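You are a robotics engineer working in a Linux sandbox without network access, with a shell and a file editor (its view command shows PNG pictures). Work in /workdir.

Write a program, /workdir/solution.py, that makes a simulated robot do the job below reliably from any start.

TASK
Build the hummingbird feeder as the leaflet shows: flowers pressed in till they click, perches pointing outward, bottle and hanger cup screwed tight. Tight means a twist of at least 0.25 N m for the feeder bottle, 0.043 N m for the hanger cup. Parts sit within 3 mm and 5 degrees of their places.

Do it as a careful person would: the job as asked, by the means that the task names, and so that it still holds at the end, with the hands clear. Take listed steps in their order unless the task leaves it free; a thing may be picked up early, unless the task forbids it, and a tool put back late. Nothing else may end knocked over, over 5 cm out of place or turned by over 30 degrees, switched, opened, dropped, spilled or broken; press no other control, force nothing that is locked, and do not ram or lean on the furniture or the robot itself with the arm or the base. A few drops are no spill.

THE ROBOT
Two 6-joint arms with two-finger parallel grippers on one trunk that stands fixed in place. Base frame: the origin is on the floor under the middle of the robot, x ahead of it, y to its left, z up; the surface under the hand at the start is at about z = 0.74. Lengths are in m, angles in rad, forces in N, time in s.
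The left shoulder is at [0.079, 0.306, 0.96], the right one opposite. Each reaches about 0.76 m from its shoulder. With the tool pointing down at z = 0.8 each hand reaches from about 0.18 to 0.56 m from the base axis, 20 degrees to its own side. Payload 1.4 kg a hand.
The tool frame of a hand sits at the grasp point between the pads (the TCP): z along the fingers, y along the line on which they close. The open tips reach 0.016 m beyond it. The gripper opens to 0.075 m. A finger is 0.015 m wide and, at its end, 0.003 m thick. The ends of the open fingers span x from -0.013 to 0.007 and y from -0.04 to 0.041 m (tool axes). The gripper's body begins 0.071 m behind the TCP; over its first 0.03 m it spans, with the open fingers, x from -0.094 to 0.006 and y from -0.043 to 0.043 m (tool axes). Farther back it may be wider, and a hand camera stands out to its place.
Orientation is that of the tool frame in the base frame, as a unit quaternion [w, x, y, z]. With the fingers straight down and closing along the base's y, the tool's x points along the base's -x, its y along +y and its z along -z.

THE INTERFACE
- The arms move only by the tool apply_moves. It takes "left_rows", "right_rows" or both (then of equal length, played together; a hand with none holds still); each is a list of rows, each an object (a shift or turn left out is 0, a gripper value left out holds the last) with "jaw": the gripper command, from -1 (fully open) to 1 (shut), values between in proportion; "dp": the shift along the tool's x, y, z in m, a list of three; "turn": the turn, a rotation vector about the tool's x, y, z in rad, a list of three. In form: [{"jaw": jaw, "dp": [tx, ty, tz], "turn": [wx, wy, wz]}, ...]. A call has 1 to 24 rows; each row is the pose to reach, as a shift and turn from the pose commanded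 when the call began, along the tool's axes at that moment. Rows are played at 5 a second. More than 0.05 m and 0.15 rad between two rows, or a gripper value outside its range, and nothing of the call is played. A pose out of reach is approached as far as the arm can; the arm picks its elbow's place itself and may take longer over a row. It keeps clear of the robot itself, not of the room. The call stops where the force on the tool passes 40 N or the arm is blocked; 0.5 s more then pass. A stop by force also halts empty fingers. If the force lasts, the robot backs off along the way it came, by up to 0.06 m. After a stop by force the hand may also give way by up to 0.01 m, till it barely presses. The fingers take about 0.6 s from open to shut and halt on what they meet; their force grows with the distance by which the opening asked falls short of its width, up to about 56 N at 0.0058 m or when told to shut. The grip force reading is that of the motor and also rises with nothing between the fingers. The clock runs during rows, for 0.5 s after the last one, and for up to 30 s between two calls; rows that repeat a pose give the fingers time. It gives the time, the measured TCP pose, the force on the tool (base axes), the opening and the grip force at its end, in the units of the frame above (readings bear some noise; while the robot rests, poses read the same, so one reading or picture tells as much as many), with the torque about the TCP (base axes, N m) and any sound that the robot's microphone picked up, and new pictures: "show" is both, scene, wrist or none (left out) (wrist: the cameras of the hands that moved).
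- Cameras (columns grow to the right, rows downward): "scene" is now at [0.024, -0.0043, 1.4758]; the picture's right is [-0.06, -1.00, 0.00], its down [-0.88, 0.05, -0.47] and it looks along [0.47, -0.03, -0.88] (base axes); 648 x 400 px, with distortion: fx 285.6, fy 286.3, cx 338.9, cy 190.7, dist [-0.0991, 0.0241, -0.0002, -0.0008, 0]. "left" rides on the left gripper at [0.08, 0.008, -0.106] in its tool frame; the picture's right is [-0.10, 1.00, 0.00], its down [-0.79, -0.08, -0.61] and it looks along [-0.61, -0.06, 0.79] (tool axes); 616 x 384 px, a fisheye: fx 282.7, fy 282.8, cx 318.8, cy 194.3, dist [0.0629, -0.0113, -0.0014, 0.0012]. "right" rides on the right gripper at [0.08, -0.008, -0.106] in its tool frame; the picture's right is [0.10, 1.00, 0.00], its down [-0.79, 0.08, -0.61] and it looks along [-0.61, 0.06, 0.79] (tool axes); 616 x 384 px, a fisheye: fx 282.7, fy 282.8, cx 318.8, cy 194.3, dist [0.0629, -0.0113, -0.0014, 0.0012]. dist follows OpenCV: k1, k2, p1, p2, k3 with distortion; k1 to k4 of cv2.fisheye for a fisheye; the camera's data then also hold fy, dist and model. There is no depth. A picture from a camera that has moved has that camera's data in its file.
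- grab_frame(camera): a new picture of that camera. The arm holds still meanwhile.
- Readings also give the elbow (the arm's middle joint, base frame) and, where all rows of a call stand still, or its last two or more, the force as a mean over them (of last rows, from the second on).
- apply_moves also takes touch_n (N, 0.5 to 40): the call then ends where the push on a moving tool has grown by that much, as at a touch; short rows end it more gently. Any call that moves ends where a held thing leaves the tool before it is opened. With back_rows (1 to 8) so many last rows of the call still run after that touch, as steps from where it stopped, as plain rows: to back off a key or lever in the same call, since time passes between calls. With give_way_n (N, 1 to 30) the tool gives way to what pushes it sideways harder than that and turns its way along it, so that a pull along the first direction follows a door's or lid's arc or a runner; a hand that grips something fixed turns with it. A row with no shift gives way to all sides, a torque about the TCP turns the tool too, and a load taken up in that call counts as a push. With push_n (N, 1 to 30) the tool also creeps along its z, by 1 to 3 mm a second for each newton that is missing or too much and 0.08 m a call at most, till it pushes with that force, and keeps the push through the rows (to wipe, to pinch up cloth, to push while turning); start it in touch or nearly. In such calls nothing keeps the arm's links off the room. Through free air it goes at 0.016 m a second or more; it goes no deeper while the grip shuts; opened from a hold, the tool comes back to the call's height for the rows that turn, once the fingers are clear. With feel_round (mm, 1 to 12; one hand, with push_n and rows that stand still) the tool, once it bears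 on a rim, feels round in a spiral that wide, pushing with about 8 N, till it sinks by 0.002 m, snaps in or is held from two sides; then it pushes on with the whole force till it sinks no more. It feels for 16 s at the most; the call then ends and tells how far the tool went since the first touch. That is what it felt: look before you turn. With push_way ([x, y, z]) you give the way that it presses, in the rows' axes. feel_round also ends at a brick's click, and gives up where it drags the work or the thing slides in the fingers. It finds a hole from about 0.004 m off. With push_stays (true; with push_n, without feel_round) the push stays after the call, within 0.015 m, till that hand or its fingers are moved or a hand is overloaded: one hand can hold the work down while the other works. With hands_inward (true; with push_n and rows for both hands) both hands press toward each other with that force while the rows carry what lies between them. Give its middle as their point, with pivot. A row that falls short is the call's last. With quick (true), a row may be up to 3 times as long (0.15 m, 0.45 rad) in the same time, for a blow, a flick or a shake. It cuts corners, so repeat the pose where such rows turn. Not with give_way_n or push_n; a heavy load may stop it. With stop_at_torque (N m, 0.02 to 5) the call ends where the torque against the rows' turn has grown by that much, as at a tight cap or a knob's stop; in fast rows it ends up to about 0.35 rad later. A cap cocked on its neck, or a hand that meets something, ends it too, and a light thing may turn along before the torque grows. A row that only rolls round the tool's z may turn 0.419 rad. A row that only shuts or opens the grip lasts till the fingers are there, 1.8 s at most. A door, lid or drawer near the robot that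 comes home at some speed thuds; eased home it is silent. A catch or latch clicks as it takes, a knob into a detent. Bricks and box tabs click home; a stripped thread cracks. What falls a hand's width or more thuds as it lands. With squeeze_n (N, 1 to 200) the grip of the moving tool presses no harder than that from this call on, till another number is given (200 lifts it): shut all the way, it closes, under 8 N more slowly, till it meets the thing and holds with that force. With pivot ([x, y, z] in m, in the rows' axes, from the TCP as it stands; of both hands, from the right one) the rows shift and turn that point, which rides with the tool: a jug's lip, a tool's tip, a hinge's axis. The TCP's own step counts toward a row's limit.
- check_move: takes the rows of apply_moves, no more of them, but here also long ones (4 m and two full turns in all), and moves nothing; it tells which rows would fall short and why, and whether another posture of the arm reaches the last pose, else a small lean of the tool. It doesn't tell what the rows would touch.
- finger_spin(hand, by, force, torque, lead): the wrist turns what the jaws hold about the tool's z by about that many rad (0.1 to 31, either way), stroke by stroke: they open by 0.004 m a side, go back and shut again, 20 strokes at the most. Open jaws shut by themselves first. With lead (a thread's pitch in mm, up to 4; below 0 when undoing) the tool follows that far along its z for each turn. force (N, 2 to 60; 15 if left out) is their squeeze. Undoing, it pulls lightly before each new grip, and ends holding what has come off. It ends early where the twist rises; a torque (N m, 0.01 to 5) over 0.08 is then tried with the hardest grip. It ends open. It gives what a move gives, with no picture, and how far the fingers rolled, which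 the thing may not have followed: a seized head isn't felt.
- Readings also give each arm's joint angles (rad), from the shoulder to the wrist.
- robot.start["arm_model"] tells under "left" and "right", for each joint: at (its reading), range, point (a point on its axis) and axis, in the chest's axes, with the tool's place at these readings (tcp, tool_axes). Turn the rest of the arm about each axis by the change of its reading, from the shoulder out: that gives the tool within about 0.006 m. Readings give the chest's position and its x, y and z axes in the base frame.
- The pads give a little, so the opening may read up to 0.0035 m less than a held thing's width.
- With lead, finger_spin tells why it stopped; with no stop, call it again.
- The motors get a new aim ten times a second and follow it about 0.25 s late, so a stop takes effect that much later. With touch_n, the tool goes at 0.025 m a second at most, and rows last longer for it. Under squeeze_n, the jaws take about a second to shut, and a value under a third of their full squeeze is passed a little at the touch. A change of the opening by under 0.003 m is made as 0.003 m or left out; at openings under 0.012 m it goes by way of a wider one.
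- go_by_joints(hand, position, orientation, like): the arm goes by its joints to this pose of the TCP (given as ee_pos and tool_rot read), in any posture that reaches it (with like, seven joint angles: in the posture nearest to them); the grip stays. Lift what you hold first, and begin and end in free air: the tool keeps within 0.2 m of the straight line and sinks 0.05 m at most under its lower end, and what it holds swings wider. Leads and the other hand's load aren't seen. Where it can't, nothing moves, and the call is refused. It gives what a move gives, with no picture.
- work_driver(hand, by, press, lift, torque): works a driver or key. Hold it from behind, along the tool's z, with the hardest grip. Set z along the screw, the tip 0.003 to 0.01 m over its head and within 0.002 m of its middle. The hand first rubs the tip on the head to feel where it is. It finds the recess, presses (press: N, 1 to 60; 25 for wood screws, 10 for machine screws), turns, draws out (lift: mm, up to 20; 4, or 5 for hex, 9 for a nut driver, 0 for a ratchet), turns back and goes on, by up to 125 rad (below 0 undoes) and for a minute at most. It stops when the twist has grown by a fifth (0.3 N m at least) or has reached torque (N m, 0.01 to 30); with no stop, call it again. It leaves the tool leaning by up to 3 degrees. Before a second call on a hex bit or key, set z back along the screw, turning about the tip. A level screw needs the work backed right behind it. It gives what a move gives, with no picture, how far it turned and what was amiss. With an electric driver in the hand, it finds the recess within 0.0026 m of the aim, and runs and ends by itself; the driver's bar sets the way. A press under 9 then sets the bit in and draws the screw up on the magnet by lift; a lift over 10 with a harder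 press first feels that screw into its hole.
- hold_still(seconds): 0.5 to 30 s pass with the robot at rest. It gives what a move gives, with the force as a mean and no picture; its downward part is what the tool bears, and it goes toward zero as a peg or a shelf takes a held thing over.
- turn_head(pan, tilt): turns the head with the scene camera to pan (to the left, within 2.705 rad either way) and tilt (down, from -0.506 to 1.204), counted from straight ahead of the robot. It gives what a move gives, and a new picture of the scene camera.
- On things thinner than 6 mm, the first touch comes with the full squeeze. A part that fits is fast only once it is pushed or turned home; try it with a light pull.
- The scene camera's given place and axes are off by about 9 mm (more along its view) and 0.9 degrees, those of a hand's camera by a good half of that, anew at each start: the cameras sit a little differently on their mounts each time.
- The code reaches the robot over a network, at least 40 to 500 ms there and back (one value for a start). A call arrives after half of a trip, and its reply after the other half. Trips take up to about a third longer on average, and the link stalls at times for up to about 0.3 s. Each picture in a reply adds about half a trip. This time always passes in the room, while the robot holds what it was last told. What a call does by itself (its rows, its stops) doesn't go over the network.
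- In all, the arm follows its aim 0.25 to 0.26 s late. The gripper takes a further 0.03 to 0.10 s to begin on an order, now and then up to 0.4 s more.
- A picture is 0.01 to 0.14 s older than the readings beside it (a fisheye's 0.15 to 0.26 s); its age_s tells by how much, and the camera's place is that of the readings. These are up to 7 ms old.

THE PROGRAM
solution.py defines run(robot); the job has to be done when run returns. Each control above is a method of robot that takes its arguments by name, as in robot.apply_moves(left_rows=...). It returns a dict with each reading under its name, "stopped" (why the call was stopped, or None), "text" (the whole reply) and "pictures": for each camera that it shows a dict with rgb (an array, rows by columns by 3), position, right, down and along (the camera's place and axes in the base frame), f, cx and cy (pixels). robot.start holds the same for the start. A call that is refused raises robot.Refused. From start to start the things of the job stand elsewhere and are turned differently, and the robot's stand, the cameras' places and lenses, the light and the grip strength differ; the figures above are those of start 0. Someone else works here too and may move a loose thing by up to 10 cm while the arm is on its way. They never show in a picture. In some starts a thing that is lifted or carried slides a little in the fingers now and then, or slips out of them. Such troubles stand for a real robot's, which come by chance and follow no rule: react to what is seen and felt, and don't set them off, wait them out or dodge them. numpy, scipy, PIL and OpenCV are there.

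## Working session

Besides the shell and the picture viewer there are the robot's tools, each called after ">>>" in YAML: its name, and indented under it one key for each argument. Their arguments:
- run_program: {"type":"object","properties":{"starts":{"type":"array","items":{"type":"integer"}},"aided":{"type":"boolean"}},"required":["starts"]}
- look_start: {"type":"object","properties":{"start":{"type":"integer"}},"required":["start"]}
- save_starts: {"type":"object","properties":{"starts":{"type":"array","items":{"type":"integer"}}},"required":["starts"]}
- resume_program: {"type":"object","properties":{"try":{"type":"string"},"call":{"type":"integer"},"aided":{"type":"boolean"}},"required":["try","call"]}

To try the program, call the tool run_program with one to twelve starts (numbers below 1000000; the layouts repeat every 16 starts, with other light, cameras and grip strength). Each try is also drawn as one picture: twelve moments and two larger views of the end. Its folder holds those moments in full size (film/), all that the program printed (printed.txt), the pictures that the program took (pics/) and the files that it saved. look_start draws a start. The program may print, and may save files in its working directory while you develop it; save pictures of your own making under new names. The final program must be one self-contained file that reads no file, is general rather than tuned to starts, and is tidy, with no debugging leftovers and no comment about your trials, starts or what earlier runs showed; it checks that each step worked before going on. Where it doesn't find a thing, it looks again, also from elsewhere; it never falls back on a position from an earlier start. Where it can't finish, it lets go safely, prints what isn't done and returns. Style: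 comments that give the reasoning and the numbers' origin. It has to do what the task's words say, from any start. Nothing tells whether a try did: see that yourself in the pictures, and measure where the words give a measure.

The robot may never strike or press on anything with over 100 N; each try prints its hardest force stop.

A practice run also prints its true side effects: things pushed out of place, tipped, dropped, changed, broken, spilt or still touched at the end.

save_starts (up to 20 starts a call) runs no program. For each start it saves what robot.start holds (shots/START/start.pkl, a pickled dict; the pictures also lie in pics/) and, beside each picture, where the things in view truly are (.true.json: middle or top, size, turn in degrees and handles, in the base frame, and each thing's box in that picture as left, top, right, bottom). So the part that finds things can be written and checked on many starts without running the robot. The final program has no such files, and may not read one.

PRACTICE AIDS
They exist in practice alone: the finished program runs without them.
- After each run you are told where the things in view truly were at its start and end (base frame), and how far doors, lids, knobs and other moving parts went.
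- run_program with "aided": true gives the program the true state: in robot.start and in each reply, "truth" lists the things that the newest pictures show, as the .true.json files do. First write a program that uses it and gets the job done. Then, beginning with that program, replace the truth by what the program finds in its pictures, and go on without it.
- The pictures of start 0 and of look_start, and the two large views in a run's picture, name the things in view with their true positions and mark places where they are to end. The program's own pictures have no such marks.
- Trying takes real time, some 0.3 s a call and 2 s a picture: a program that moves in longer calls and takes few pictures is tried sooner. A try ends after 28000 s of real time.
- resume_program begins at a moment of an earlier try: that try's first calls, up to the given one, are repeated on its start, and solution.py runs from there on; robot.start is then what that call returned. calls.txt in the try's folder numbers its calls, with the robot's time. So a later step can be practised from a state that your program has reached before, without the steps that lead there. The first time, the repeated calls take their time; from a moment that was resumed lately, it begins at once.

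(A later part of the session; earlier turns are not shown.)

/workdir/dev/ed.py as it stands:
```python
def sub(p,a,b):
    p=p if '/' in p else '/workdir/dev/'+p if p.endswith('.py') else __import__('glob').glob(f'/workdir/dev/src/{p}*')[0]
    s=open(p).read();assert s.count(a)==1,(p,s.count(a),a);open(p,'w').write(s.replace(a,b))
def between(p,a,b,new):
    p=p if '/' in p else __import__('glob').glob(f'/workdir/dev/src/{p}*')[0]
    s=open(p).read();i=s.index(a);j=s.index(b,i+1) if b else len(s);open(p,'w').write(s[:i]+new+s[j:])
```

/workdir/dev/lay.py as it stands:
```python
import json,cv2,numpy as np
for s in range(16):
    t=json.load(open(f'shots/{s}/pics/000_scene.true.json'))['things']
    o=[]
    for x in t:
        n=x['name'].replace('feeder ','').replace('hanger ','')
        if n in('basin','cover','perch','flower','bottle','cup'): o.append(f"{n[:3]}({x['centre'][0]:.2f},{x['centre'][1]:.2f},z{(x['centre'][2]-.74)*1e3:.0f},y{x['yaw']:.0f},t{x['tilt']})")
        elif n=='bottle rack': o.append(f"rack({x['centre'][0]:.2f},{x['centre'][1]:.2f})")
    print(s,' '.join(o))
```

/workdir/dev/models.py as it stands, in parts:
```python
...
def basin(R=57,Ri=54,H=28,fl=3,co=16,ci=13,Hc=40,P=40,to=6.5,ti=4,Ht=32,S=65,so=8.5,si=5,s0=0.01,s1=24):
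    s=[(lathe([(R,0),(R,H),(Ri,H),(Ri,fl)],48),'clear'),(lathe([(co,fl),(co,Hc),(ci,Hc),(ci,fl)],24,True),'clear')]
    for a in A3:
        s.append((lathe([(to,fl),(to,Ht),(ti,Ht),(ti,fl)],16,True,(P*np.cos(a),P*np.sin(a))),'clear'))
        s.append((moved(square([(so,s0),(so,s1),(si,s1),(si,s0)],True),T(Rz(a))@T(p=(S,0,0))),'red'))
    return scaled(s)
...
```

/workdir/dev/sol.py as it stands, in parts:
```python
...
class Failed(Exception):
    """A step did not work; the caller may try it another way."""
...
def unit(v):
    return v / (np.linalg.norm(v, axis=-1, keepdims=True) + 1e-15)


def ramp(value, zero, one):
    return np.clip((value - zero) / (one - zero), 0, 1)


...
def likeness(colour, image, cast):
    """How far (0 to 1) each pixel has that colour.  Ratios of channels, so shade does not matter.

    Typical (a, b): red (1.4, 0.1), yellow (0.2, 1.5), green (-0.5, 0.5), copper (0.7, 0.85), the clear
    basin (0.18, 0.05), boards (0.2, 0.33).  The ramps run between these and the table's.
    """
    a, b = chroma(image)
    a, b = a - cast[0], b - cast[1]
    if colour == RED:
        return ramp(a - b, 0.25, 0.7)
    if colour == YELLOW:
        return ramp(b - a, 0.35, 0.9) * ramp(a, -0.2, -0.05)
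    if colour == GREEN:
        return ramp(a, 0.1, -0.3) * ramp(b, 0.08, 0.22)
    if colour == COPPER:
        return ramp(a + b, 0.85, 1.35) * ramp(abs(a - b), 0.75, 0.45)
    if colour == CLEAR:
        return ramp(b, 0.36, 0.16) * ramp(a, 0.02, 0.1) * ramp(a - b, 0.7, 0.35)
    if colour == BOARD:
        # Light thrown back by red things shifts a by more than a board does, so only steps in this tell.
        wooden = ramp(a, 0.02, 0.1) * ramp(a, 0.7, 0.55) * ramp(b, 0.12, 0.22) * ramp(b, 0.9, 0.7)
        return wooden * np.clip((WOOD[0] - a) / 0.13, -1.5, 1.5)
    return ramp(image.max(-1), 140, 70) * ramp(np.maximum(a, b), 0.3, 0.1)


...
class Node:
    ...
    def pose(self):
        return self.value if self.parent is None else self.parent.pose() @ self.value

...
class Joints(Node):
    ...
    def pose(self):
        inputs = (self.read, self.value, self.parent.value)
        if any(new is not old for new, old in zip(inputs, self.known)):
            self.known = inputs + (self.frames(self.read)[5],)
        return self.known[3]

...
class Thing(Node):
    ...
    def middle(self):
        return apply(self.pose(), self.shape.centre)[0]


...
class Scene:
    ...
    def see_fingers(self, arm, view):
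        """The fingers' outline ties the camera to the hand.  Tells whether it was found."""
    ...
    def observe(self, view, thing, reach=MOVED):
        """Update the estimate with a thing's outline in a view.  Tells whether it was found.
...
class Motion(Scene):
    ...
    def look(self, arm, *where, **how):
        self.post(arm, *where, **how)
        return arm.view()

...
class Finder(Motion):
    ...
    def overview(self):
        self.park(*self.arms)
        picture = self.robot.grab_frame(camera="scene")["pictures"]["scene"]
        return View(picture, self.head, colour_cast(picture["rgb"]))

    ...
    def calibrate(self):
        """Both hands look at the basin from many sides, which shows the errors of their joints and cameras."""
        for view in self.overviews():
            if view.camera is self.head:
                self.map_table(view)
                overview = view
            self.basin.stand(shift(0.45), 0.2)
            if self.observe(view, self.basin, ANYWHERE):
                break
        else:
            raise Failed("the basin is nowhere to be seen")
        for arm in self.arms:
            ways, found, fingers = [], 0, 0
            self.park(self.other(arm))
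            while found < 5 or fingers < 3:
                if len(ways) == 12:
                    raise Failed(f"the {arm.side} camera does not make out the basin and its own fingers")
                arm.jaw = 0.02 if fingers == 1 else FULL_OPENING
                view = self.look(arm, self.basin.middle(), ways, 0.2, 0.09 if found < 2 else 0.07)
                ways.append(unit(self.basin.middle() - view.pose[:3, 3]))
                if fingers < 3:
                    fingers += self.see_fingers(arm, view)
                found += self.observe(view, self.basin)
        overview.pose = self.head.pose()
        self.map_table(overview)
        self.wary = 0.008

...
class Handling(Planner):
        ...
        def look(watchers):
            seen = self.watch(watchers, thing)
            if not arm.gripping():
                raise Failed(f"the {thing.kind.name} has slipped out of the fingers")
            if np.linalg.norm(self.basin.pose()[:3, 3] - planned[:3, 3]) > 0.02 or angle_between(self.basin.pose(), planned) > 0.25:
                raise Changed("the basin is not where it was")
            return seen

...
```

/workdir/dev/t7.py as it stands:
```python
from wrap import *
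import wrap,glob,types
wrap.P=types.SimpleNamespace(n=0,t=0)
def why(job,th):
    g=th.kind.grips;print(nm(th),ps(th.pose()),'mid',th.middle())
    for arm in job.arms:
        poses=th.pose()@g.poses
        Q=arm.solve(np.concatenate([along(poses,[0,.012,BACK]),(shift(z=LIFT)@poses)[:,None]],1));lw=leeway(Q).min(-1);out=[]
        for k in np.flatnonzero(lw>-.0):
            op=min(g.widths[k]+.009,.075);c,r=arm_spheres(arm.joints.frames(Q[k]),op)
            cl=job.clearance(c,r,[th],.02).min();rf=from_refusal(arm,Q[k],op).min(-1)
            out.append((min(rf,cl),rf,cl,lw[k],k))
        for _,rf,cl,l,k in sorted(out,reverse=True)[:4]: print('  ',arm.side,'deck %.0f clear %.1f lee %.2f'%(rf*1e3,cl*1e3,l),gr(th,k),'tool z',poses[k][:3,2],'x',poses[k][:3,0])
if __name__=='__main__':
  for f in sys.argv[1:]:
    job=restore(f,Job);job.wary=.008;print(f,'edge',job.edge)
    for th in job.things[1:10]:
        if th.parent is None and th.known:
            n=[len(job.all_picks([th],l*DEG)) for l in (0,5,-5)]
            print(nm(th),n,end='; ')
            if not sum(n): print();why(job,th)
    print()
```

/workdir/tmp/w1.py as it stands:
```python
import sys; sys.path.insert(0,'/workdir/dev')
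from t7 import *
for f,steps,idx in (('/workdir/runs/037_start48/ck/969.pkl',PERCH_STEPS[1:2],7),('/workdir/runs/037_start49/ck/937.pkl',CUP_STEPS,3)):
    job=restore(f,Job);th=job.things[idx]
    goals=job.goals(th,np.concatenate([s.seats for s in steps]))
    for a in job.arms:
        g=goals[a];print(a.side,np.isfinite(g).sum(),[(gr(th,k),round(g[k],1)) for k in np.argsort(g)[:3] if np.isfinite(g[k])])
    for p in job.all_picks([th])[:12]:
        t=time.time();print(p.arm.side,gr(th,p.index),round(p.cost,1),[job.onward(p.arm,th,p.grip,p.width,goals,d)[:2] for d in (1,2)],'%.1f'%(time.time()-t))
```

```bash
cd /workdir/dev; python - <<'E'
from ed import *
sub('30_','    return ramp(image.max(-1), 140, 70) * ramp(np.maximum(a, b), 0.3, 0.1)','    return ramp(image.max(-1), 130, 50) * (0.5 + 0.5 * ramp(b, 0.4, 0.2))  # the fingers: darker and greyer than shade')
between('75_','            while found < 5 or fingers < 3:','        overview.pose = self.head.pose()','''            while (found < 5 or fingers < 3) and len(ways) < 11:
                arm.jaw = 0.02 if len(ways) % 3 == 1 and fingers < 3 else FULL_OPENING
                view = self.look(arm, self.basin.middle(), ways, 0.2, 0.09 if found < 2 else 0.07)
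                ways.append(unit(self.basin.middle() - view.pose[:3, 3]))
                if fingers < 3:
                    fingers += self.see_fingers(arm, view)
                found += self.observe(view, self.basin)
            if found < 3 or not fingers:
                raise Failed(f"the {arm.side} camera does not make out the basin and its own fingers")
''')
E
cd /workdir/tmp/m; OMP_NUM_THREADS=1 python /workdir/dev/t7.py /workdir/runs/037_start54/ck/292.pkl /workdir/runs/037_start51/ck/663.pkl; cd /workdir; python dev/lay.py | head -80
```

```text
/workdir/runs/037_start54/ck/292.pkl edge 0.20400000000000007
bottle [36, 38, 36]; cup [11, 11, 10]; flower4 [0, 0, 0]; 
flower4 (245.4 22.8 23.1 | yaw -68.5 tilt 179.4) mid [0.245 0.023 0.751]
   left deck 34 clear -1.9 lee 0.51 k171 w7 at [-6.001 -3.465 -1.93 ] z [0.612 0.354 0.707] tool z [-0.106 -0.706 -0.7  ] x [ 0.103  0.692 -0.714]
   left deck -1 clear -2.3 lee 0.56 k149 w7 at [-4.9    0.    -3.487] z [0.5   0.    0.866] tool z [ 0.181 -0.474 -0.862] x [-0.318  0.801 -0.508]
   left deck 37 clear -2.6 lee 0.01 k170 w7 at [-6.001 -3.465 -1.93 ] z [0.612 0.354 0.707] tool z [-0.106 -0.706 -0.7  ] x [-0.103 -0.692  0.714]
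   left deck 31 clear -2.6 lee 0.69 k169 w7 at [-4.244 -2.45  -3.487] z [0.433 0.25  0.866] tool z [-0.076 -0.503 -0.861] x [ 0.127  0.851 -0.509]
   right deck 21 clear -1.7 lee 0.28 k166 w7 at [-2.197 -1.268 -4.466] z [0.224 0.129 0.966] tool z [-0.04  -0.266 -0.963] x [-0.143 -0.953  0.269]
   right deck 20 clear -2.6 lee 0.71 k164 w7 at [ 0.   0.  -4.8] z [0. 0. 1.] tool z [-0.002 -0.01  -1.   ] x [-0.148 -0.989  0.01 ]
   right deck 25 clear -3.1 lee 0.25 k186 w7 at [-1.268 -2.197 -4.466] z [0.129 0.224 0.966] tool z [-0.163 -0.212 -0.963] x [-0.601 -0.753  0.268]
   right deck 18 clear -3.4 lee 1.11 k182 w7 at [ 2.197  1.268 -4.466] z [-0.224 -0.129  0.966] tool z [ 0.036  0.246 -0.969] x [-0.144 -0.958 -0.249]
perch5 [7, 6, 6]; flower6 [0, 0, 0]; 
flower6 (482.9 90.1 12.3 | yaw 49.9 tilt 89.5) mid [0.492 0.083 0.752]
   left deck 69 clear -1.0 lee 0.81 k239 w7 at [-3.465  6.001 -1.93 ] z [ 0.354 -0.612  0.707] tool z [ 0.383 -0.657 -0.649] x [-0.71   0.24  -0.662]
   left deck 64 clear -1.2 lee 0.77 k150 w7 at [-6.93  0.   -1.93] z [0.707 0.    0.707] tool z [ 0.827 -0.116 -0.551] x [-0.266  0.782 -0.564]
   left deck 73 clear -2.0 lee 0.83 k259 w7 at [-6.001  3.465 -1.93 ] z [ 0.612 -0.354  0.707] tool z [ 0.614 -0.377 -0.694] x [-0.479  0.521 -0.707]
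   left deck 67 clear -2.7 lee 0.82 k139 w23 at [-3.642  6.307 12.717] z [ 0.354 -0.612  0.707] tool z [ 0.383 -0.657 -0.649] x [-0.71   0.24  -0.662]
   right deck 48 clear -1.0 lee 0.42 k154 w7 at [-9.8  0.   5. ] z [1. 0. 0.] tool z [ 0.396  0.471 -0.788] x [ 0.773 -0.635  0.009]
   right deck 40 clear -1.2 lee 0.39 k150 w7 at [-6.93  0.   -1.93] z [0.707 0.    0.707] tool z [ 0.827 -0.116 -0.551] x [-0.266  0.782 -0.564]
   right deck 42 clear -1.8 lee 0.48 k11 w23 at [-9.949  0.    17.334] z [0.966 0.    0.259] tool z [ 0.583  0.291 -0.759] x [ 0.644 -0.735  0.213]
   right deck 33 clear -2.1 lee 0.33 k174 w7 at [-8.487 -4.9    5.   ] z [0.866 0.5   0.   ] tool z [ 0.591  0.714 -0.375] x [ 0.773 -0.635  0.009]
perch7 [6, 6, 5]; perch9 [13, 14, 13]; 
/workdir/runs/037_start51/ck/663.pkl edge 0.29200000000000015
bottle [28, 34, 29]; cup [37, 35, 33]; perch7 [0, 0, 0]; 
perch7 (546.3 -466.7 9.3 | yaw 112.6 tilt 35.9) mid [ 0.538 -0.446  0.755]
   right deck 38 clear 0.1 lee 0.08 k59 w13 at [-3.15  0.   39.92] z [ 0.5    0.    -0.866] tool z [ 0.014 -0.104 -0.995] x [-0.368  0.924 -0.102]
   right deck 36 clear -0.4 lee 0.04 k21 w13 at [-4.4    0.    35.621] z [ 0.5    0.    -0.866] tool z [ 0.014 -0.104 -0.995] x [-0.368  0.924 -0.102]
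   right deck 63 clear -0.6 lee 0.86 k63 w13 at [ 2.   0.  41.3] z [ 0.  0. -1.] tool z [ 0.196 -0.552 -0.81 ] x [-0.311  0.749 -0.585]
   right deck 63 clear -0.7 lee 0.86 k25 w13 at [-0.   0.  36.8] z [ 0.  0. -1.] tool z [ 0.196 -0.552 -0.81 ] x [-0.311  0.749 -0.585]

0 bas(0.50,-0.07,z20,y170,t0) cov(0.43,0.24,z9,y-121,t0) per(0.53,-0.52,z7,y135,t34) per(0.50,-0.24,z14,y57,t90) per(0.44,-0.42,z7,y-76,t34) flo(0.54,0.04,z12,y21,t0) flo(0.58,0.30,z20,y163,t0) flo(0.59,0.15,z12,y-148,t0) bot(0.36,-0.11,z27,y82,t90) cup(0.36,-0.24,z23,y65,t90) rack(0.43,-0.26)
1 bas(0.47,-0.02,z20,y91,t0) cov(0.34,0.17,z9,y26,t0) per(0.54,-0.30,z14,y-51,t43) per(0.36,-0.39,z7,y105,t34) per(0.49,-0.45,z14,y-161,t43) flo(0.48,0.33,z12,y28,t0) flo(0.30,0.04,z12,y-11,t0) flo(0.46,0.18,z12,y105,t0) bot(0.49,-0.15,z28,y-173,t90) cup(0.39,-0.43,z27,y53,t45) rack(0.36,-0.23)
2 bas(0.58,-0.01,z20,y0,t0) cov(0.44,0.08,z9,y-97,t0) per(0.62,-0.19,z11,y97,t46) per(0.63,-0.33,z23,y62,t10) per(0.41,-0.43,z7,y-140,t34) flo(0.48,0.23,z12,y18,t0) flo(0.56,0.23,z12,y167,t0) flo(0.42,-0.04,z12,y5,t0) bot(0.43,-0.24,z35,y72,t90) cup(0.45,-0.10,z23,y179,t90) rack(0.45,-0.25)
3 bas(0.52,-0.11,z20,y-86,t0) cov(0.44,0.09,z9,y-85,t0) per(0.54,-0.45,z15,y111,t34) per(0.48,-0.55,z7,y-124,t34) per(0.34,-0.28,z7,y-175,t34) flo(0.44,0.19,z12,y-4,t0) flo(0.51,0.29,z12,y-29,t0) flo(0.53,0.20,z12,y-23,t0) bot(0.38,-0.18,z28,y84,t90) cup(0.39,-0.40,z27,y156,t43) rack(0.44,-0.30)
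4 bas(0.46,-0.03,z20,y-166,t0) cov(0.46,0.20,z9,y37,t0) per(0.57,-0.30,z11,y-167,t46) per(0.63,-0.20,z11,y-91,t22) per(0.53,-0.39,z7,y23,t34) flo(0.65,0.29,z12,y4,t0) flo(0.60,0.24,z20,y149,t0) flo(0.58,0.31,z12,y-147,t0) bot(0.39,-0.25,z28,y-122,t90) cup(0.55,-0.14,z27,y-135,t43) rack(0.48,-0.26)
5 bas(0.42,-0.17,z20,y-90,t0) cov(0.27,0.07,z9,y124,t0) per(0.44,-0.29,z10,y-40,t32) per(0.39,-0.54,z7,y87,t34) per(0.48,-0.41,z11,y160,t22) flo(0.27,-0.07,z12,y-139,t0) flo(0.50,0.20,z12,y-34,t0) flo(0.39,0.08,z12,y31,t0) bot(0.29,-0.20,z28,y42,t90) cup(0.26,-0.41,z23,y-107,t90) rack(0.33,-0.36)
6 bas(0.42,-0.07,z20,y-90,t0) cov(0.32,0.14,z9,y62,t0) per(0.45,-0.20,z11,y-142,t32) per(0.46,-0.34,z25,y160,t0) per(0.48,-0.53,z7,y-85,t34) flo(0.44,0.03,z12,y78,t0) flo(0.49,0.10,z12,y53,t90) flo(0.25,0.04,z12,y-37,t180) bot(0.24,-0.00,z28,y-73,t90) cup(0.32,-0.42,z23,y-170,t90) rack(0.33,-0.26)
7 bas(0.47,0.03,z20,y-91,t0) cov(0.40,0.31,z9,y-42,t0) per(0.55,-0.13,z15,y151,t34) per(0.55,-0.26,z15,y124,t34) per(0.55,-0.40,z7,y-71,t34) flo(0.47,0.19,z12,y139,t180) flo(0.51,0.36,z12,y28,t0) flo(0.41,0.13,z12,y-102,t0) bot(0.34,-0.26,z28,y66,t90) cup(0.43,-0.30,z23,y86,t90) rack(0.43,-0.16)
8 bas(0.36,0.01,z20,y-95,t0) cov(0.27,0.18,z9,y-83,t0) per(0.40,-0.25,z23,y-15,t10) per(0.26,-0.40,z7,y49,t34) per(0.39,-0.17,z23,y-13,t10) flo(0.28,0.27,z12,y92,t0) flo(0.34,0.20,z12,y170,t180) flo(0.19,0.08,z12,y134,t0) bot(0.18,-0.17,z28,y-1,t90) cup(0.26,-0.21,z31,y122,t90) rack(0.25,-0.21)
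9 bas(0.39,-0.12,z20,y-94,t0) cov(0.27,0.07,z9,y42,t0) per(0.41,-0.26,z15,y-153,t34) per(0.34,-0.54,z7,y109,t34) per(0.34,-0.48,z7,y19,t34) flo(0.41,0.29,z12,y-65,t0) flo(0.45,0.17,z12,y149,t0) flo(0.25,-0.15,z12,y-127,t0) bot(0.21,-0.24,z33,y-100,t97) cup(0.23,-0.46,z23,y-76,t90) rack(0.28,-0.31)
10 bas(0.43,-0.06,z20,y-89,t0) cov(0.31,0.18,z9,y-150,t0) per(0.28,-0.24,z7,y-117,t34) per(0.57,-0.31,z13,y108,t78) per(0.38,-0.50,z7,y-34,t34) flo(0.51,0.04,z12,y-125,t0) flo(0.42,0.26,z12,y-95,t0) flo(0.33,-0.08,z12,y-4,t0) bot(0.36,-0.31,z36,y89,t90) cup(0.33,-0.37,z31,y-132,t90) rack(0.37,-0.30)
11 bas(0.42,0.04,z20,y-79,t0) cov(0.34,0.23,z9,y70,t0) per(0.46,-0.42,z7,y-174,t34) per(0.42,-0.17,z25,y72,t0) per(0.23,-0.10,z7,y139,t34) flo(0.36,0.34,z12,y27,t0) flo(0.31,0.11,z12,y20,t0) flo(0.28,0.05,z12,y66,t0) bot(0.25,-0.20,z28,y-107,t90) cup(0.30,-0.29,z23,y-121,t90) rack(0.33,-0.16)
12 bas(0.58,-0.03,z20,y-93,t0) cov(0.49,0.14,z9,y-96,t0) per(0.43,-0.03,z7,y-175,t34) per(0.64,-0.40,z17,y80,t110) per(0.46,-0.42,z7,y-9,t34) flo(0.39,0.06,z12,y-141,t0) flo(0.49,0.25,z12,y-15,t0) flo(0.54,0.25,z12,y-65,t0) bot(0.38,-0.20,z28,y-79,t90) cup(0.51,-0.28,z31,y106,t90) rack(0.47,-0.24)
13 bas(0.50,-0.01,z20,y66,t0) cov(0.42,0.23,z9,y110,t0) per(0.57,-0.21,z19,y-179,t7) per(0.51,-0.16,z11,y-27,t22) per(0.53,-0.43,z7,y0,t34) flo(0.60,0.21,z12,y142,t0) flo(0.52,0.37,z12,y150,t0) flo(0.53,0.13,z12,y-28,t0) bot(0.35,-0.38,z28,y-139,t90) cup(0.36,-0.26,z31,y173,t90) rack(0.40,-0.23)
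14 bas(0.41,-0.01,z20,y-88,t0) cov(0.31,0.24,z9,y69,t0) per(0.24,-0.10,z7,y125,t34) per(0.45,-0.12,z7,y-2,t34) per(0.46,-0.42,z7,y-155,t34) flo(0.41,0.38,z12,y148,t0) flo(0.24,-0.00,z12,y-133,t0) flo(0.44,0.10,z12,y-146,t0) bot(0.27,-0.30,z32,y-95,t95) cup(0.34,-0.44,z23,y-10,t90) rack(0.35,-0.20)
15 bas(0.50,-0.04,z20,y178,t0) cov(0.42,0.17,z9,y5,t0) per(0.56,-0.26,z25,y180,t0) per(0.54,-0.52,z7,y173,t34) per(0.58,-0.18,z7,y-97,t34) flo(0.52,0.34,z12,y-121,t0) flo(0.59,0.09,z20,y-105,t0) flo(0.46,0.28,z12,y152,t0) bot(0.46,-0.13,z27,y76,t90) cup(0.39,-0.44,z23,y-137,t90) rack(0.43,-0.26)
```

```bash
cd /workdir; ls shots | head -40; python - <<'E'
import cv2,numpy as np,glob
ims=[]
import os
for s in range(16):
    c=[d for d in sorted(os.listdir('shots')) if int(d)%16==s]
    p=f'shots/{c[0]}/pics/000_scene.png'
    im=cv2.imread(p)[40:290,110:590]
    cv2.putText(im,str(s),(5,20),0,.7,(255,255,255),2);ims.append(im)
cv2.imwrite('tmp/a.png',np.vstack([np.hstack(ims[i*4:i*4+4]) for i in range(4)]))
E
```

```text
0
1
10
11
12
13
14
15
2
3
4
5
6
7
8
9
```

```bash
cd /workdir; python dev/ov.py 037:54 '*id*flower*' '*id*perch*' '*id*bottle*' '*id*cup*'; cp tmp/a.png tmp/b.png; python - <<'E'
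import cv2,numpy as np,glob
ims=[]
import os
for s in range(16):
    im=cv2.imread(f'shots/{s}/pics/000_scene.png')[40:290,110:590]
    cv2.putText(im,str(s),(5,20),0,.7,(255,255,255),2);ims.append(im)
cv2.imwrite('tmp/a.png',np.vstack([np.hstack(ims[i*4:i*4+4]) for i in range(4)]))
E
```

```text
22
```

View /workdir/tmp/b.png

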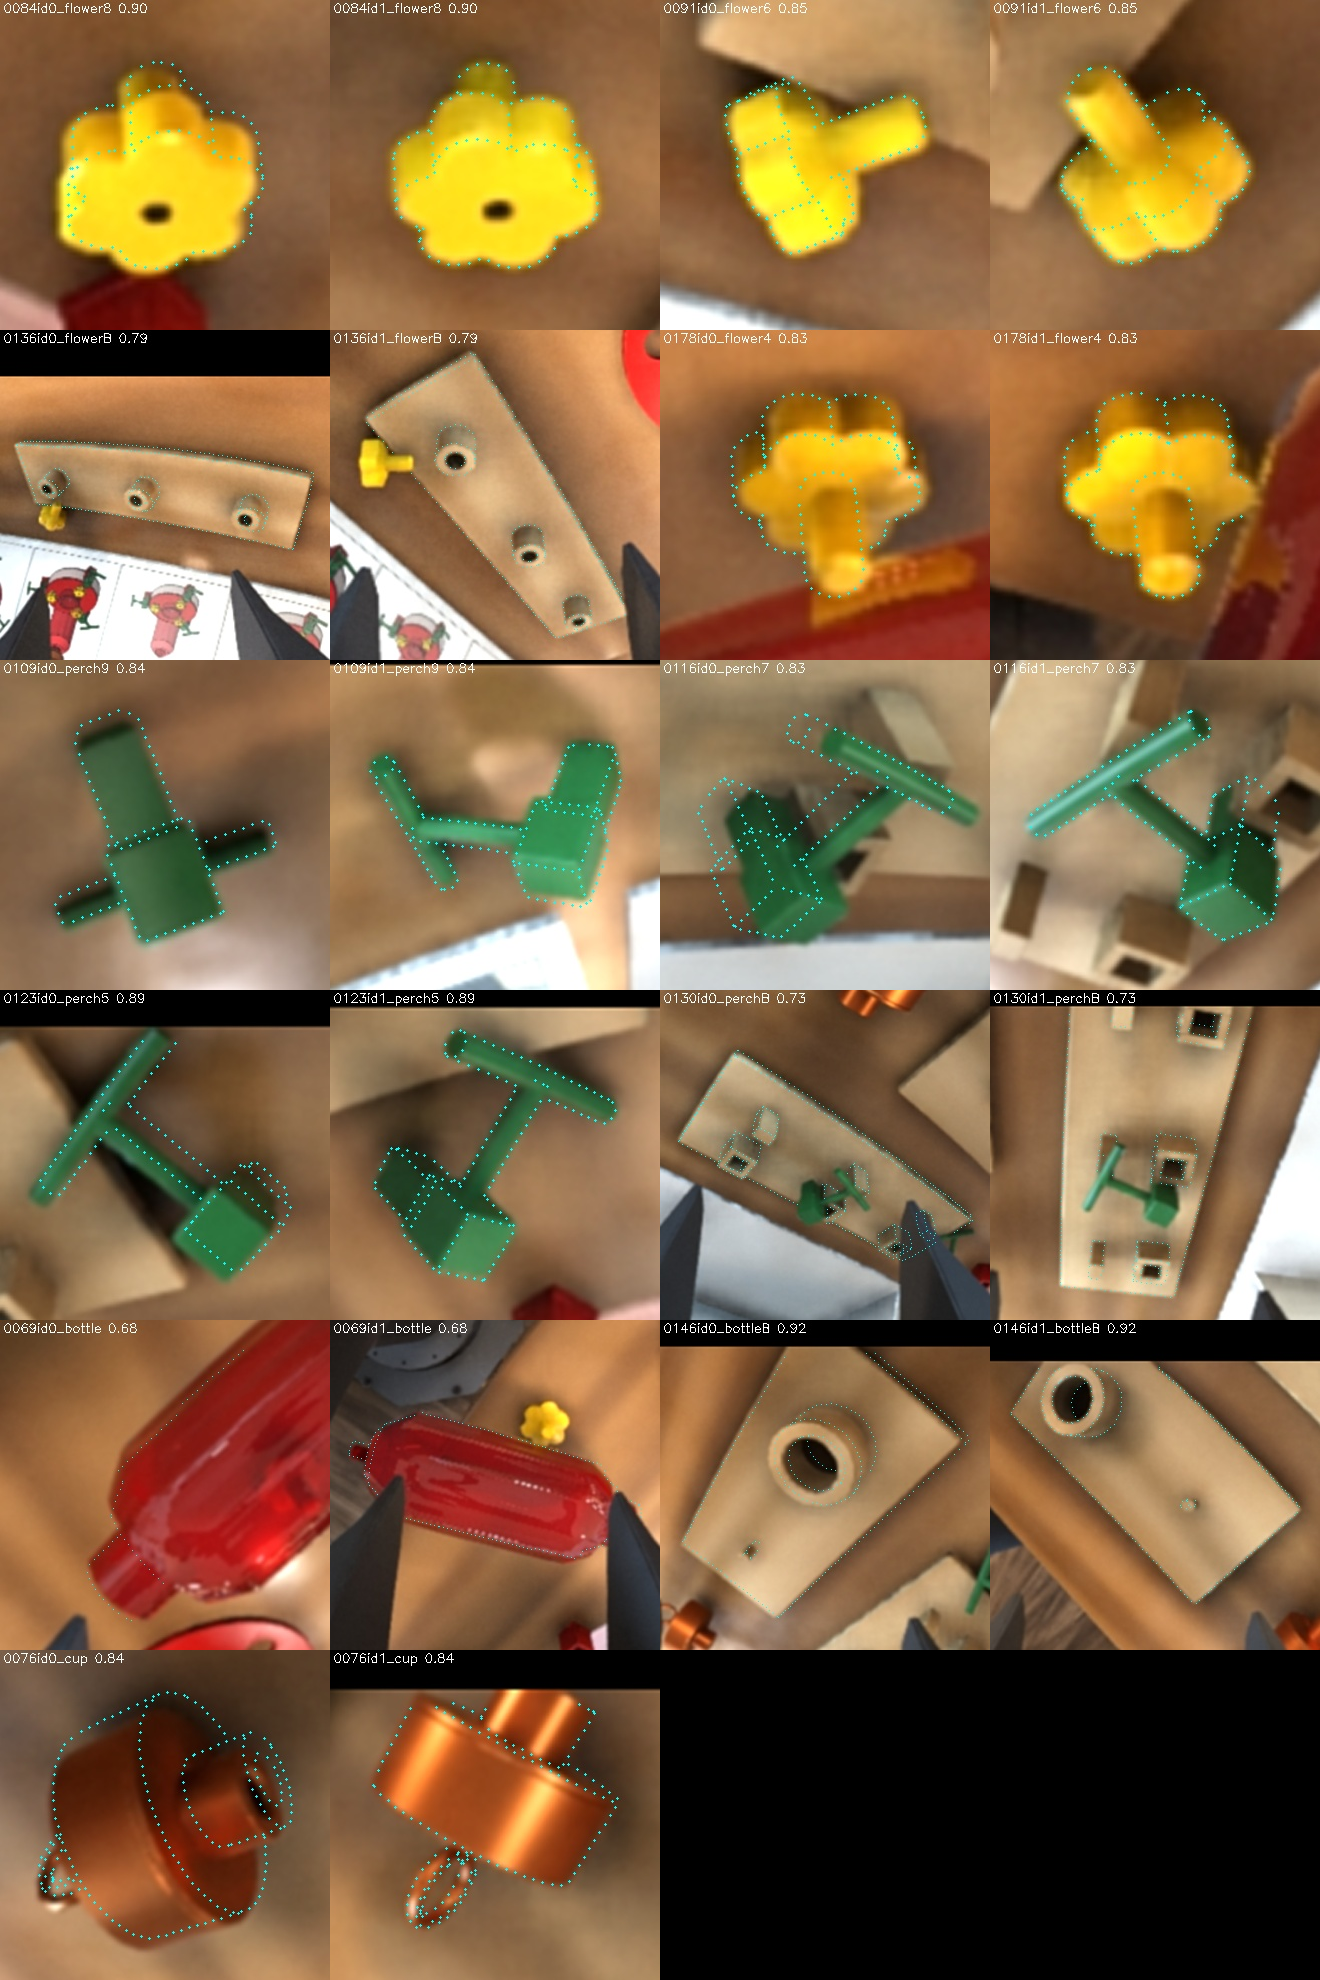

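View /workdir/tmp/a.png

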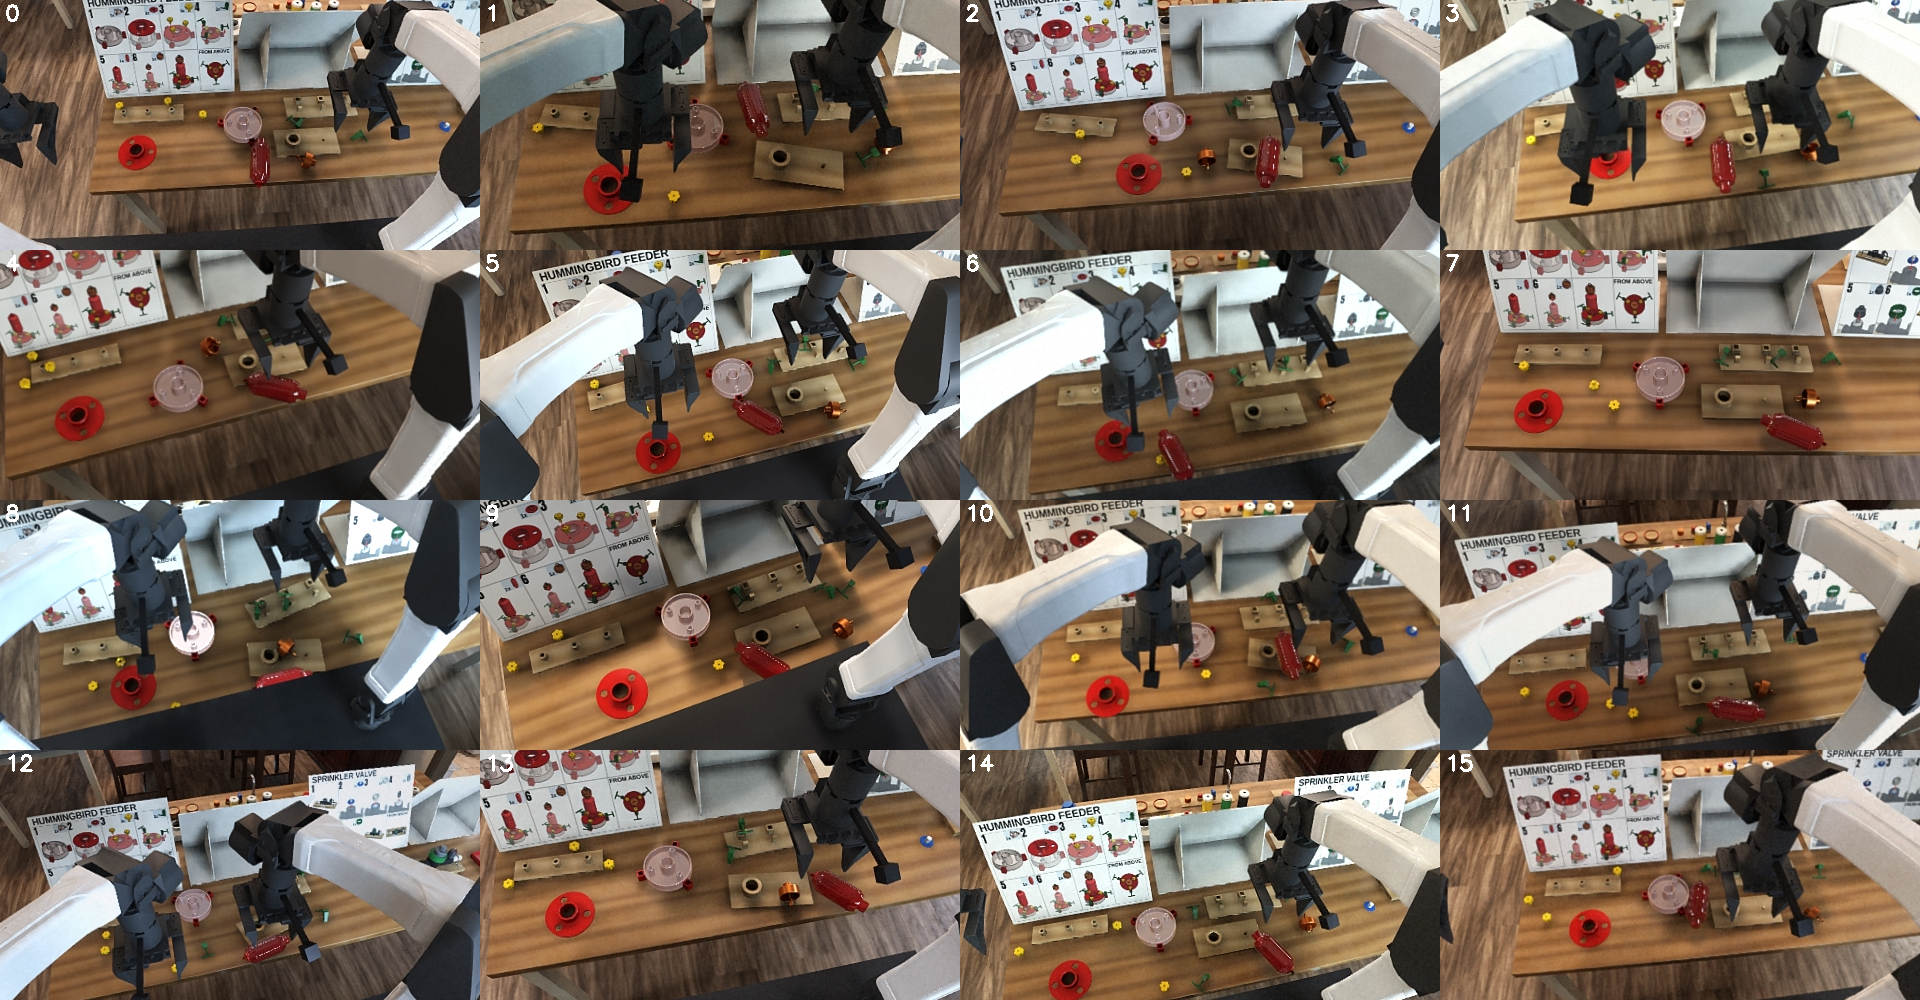

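```bash
cd /workdir/tmp/m; OMP_NUM_THREADS=1 timeout 550 python ../w1.py
```

```text
left 7 [('k60 w13 at [-0.666  0.    40.949] z [ 0.259  0.    -0.966]', np.float64(1.1)), ('k62 w13 at [ 2.   0.  41.3] z [ 0.  0. -1.]', np.float64(1.5)), ('k22 w13 at [-2.278  0.    36.5  ] z [ 0.259  0.    -0.966]', np.float64(2.7))]
right 0 []
right k14 w13 at [-8.5    0.    30.278] z [ 0.966  0.    -0.259] 0.3 [(inf, None), (inf, None)] 0.4
right k52 w13 at [-7.949  0.    33.666] z [ 0.966  0.    -0.259] 0.3 [(inf, None), (inf, None)] 0.4
right k16 w13 at [-7.621  0.    32.4  ] z [ 0.866  0.    -0.5  ] 0.9 [(inf, None), (inf, None)] 0.4
right k54 w13 at [-6.92  0.   36.15] z [ 0.866  0.    -0.5  ] 0.9 [(inf, None), (inf, None)] 0.4
right k17 w13 at [-7.621  0.    32.4  ] z [ 0.866  0.    -0.5  ] 1.2 [(inf, None), (inf, None)] 0.4
right k55 w13 at [-6.92  0.   36.15] z [ 0.866  0.    -0.5  ] 1.3 [(inf, None), (inf, None)] 0.4
right k19 w13 at [-6.223  0.    34.223] z [ 0.707  0.    -0.707] 1.7 [(inf, None), (inf, None)] 0.4
right k57 w13 at [-5.283  0.    38.283] z [ 0.707  0.    -0.707] 1.8 [(inf, None), (inf, None)] 0.4
right k18 w13 at [-6.223  0.    34.223] z [ 0.707  0.    -0.707] 1.9 [(inf, None), (inf, None)] 0.4
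right k56 w13 at [-5.283  0.    38.283] z [ 0.707  0.    -0.707] 1.9 [(inf, None), (inf, None)] 0.4
right k22 w13 at [-2.278  0.    36.5  ] z [ 0.259  0.    -0.966] 2.5 [(inf, None), (inf, None)] 0.4
right k60 w13 at [-0.666  0.    40.949] z [ 0.259  0.    -0.966] 2.7 [(inf, None), (inf, None)] 0.4
left 12 [('k264 w45 at [ 0.  -0.  32.8] z [-0.  0. -1.]', np.float64(3.0)), ('k216 w45 at [ 0.  -0.  32.8] z [-0.  0. -1.]', np.float64(3.0)), ('k120 w45 at [-0.  -0.  32.8] z [ 0.  0. -1.]', np.float64(3.0))]
right 0 []
right k175 w45 at [ 0.     6.223 30.223] z [-0.    -0.707 -0.707] 0.0 [(inf, None), (inf, None)] 0.6
right k177 w45 at [ 0.     7.621 28.4  ] z [-0.    -0.866 -0.5  ] 0.1 [(inf, None), (inf, None)] 0.9
right k223 w45 at [-3.111  5.389 30.223] z [ 0.354 -0.612 -0.707] 0.1 [(inf, None), (inf, None)] 0.5
right k127 w45 at [ 3.111  5.389 30.223] z [-0.354 -0.612 -0.707] 0.1 [(inf, None), (inf, None)] 0.5
right k225 w45 at [-3.811  6.6   28.4  ] z [ 0.433 -0.75  -0.5  ] 0.2 [(inf, None), (inf, None)] 0.9
right k129 w45 at [ 3.811  6.6   28.4  ] z [-0.433 -0.75  -0.5  ] 0.2 [(inf, None), (inf, None)] 0.9
right k179 w45 at [ 0.     8.5   26.278] z [-0.    -0.966 -0.259] 0.2 [(inf, None), (inf, None)] 1.1
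right k227 w45 at [-4.25   7.361 26.278] z [ 0.483 -0.837 -0.259] 0.3 [(inf, None), (inf, None)] 1.0
right k131 w45 at [ 4.25   7.361 26.278] z [-0.483 -0.837 -0.259] 0.4 [(inf, None), (inf, None)] 1.0
right k181 w45 at [ 0.   8.8 24. ] z [-0. -1. -0.] 0.5 [(inf, None), (inf, None)] 0.8
right k173 w45 at [ 0.     4.4   31.621] z [-0.    -0.5   -0.866] 0.5 [(inf, None), (inf, None)] 0.4
right k229 w45 at [-4.4    7.621 24.   ] z [ 0.5   -0.866 -0.   ] 0.6 [(inf, None), (inf, None)] 0.9
```

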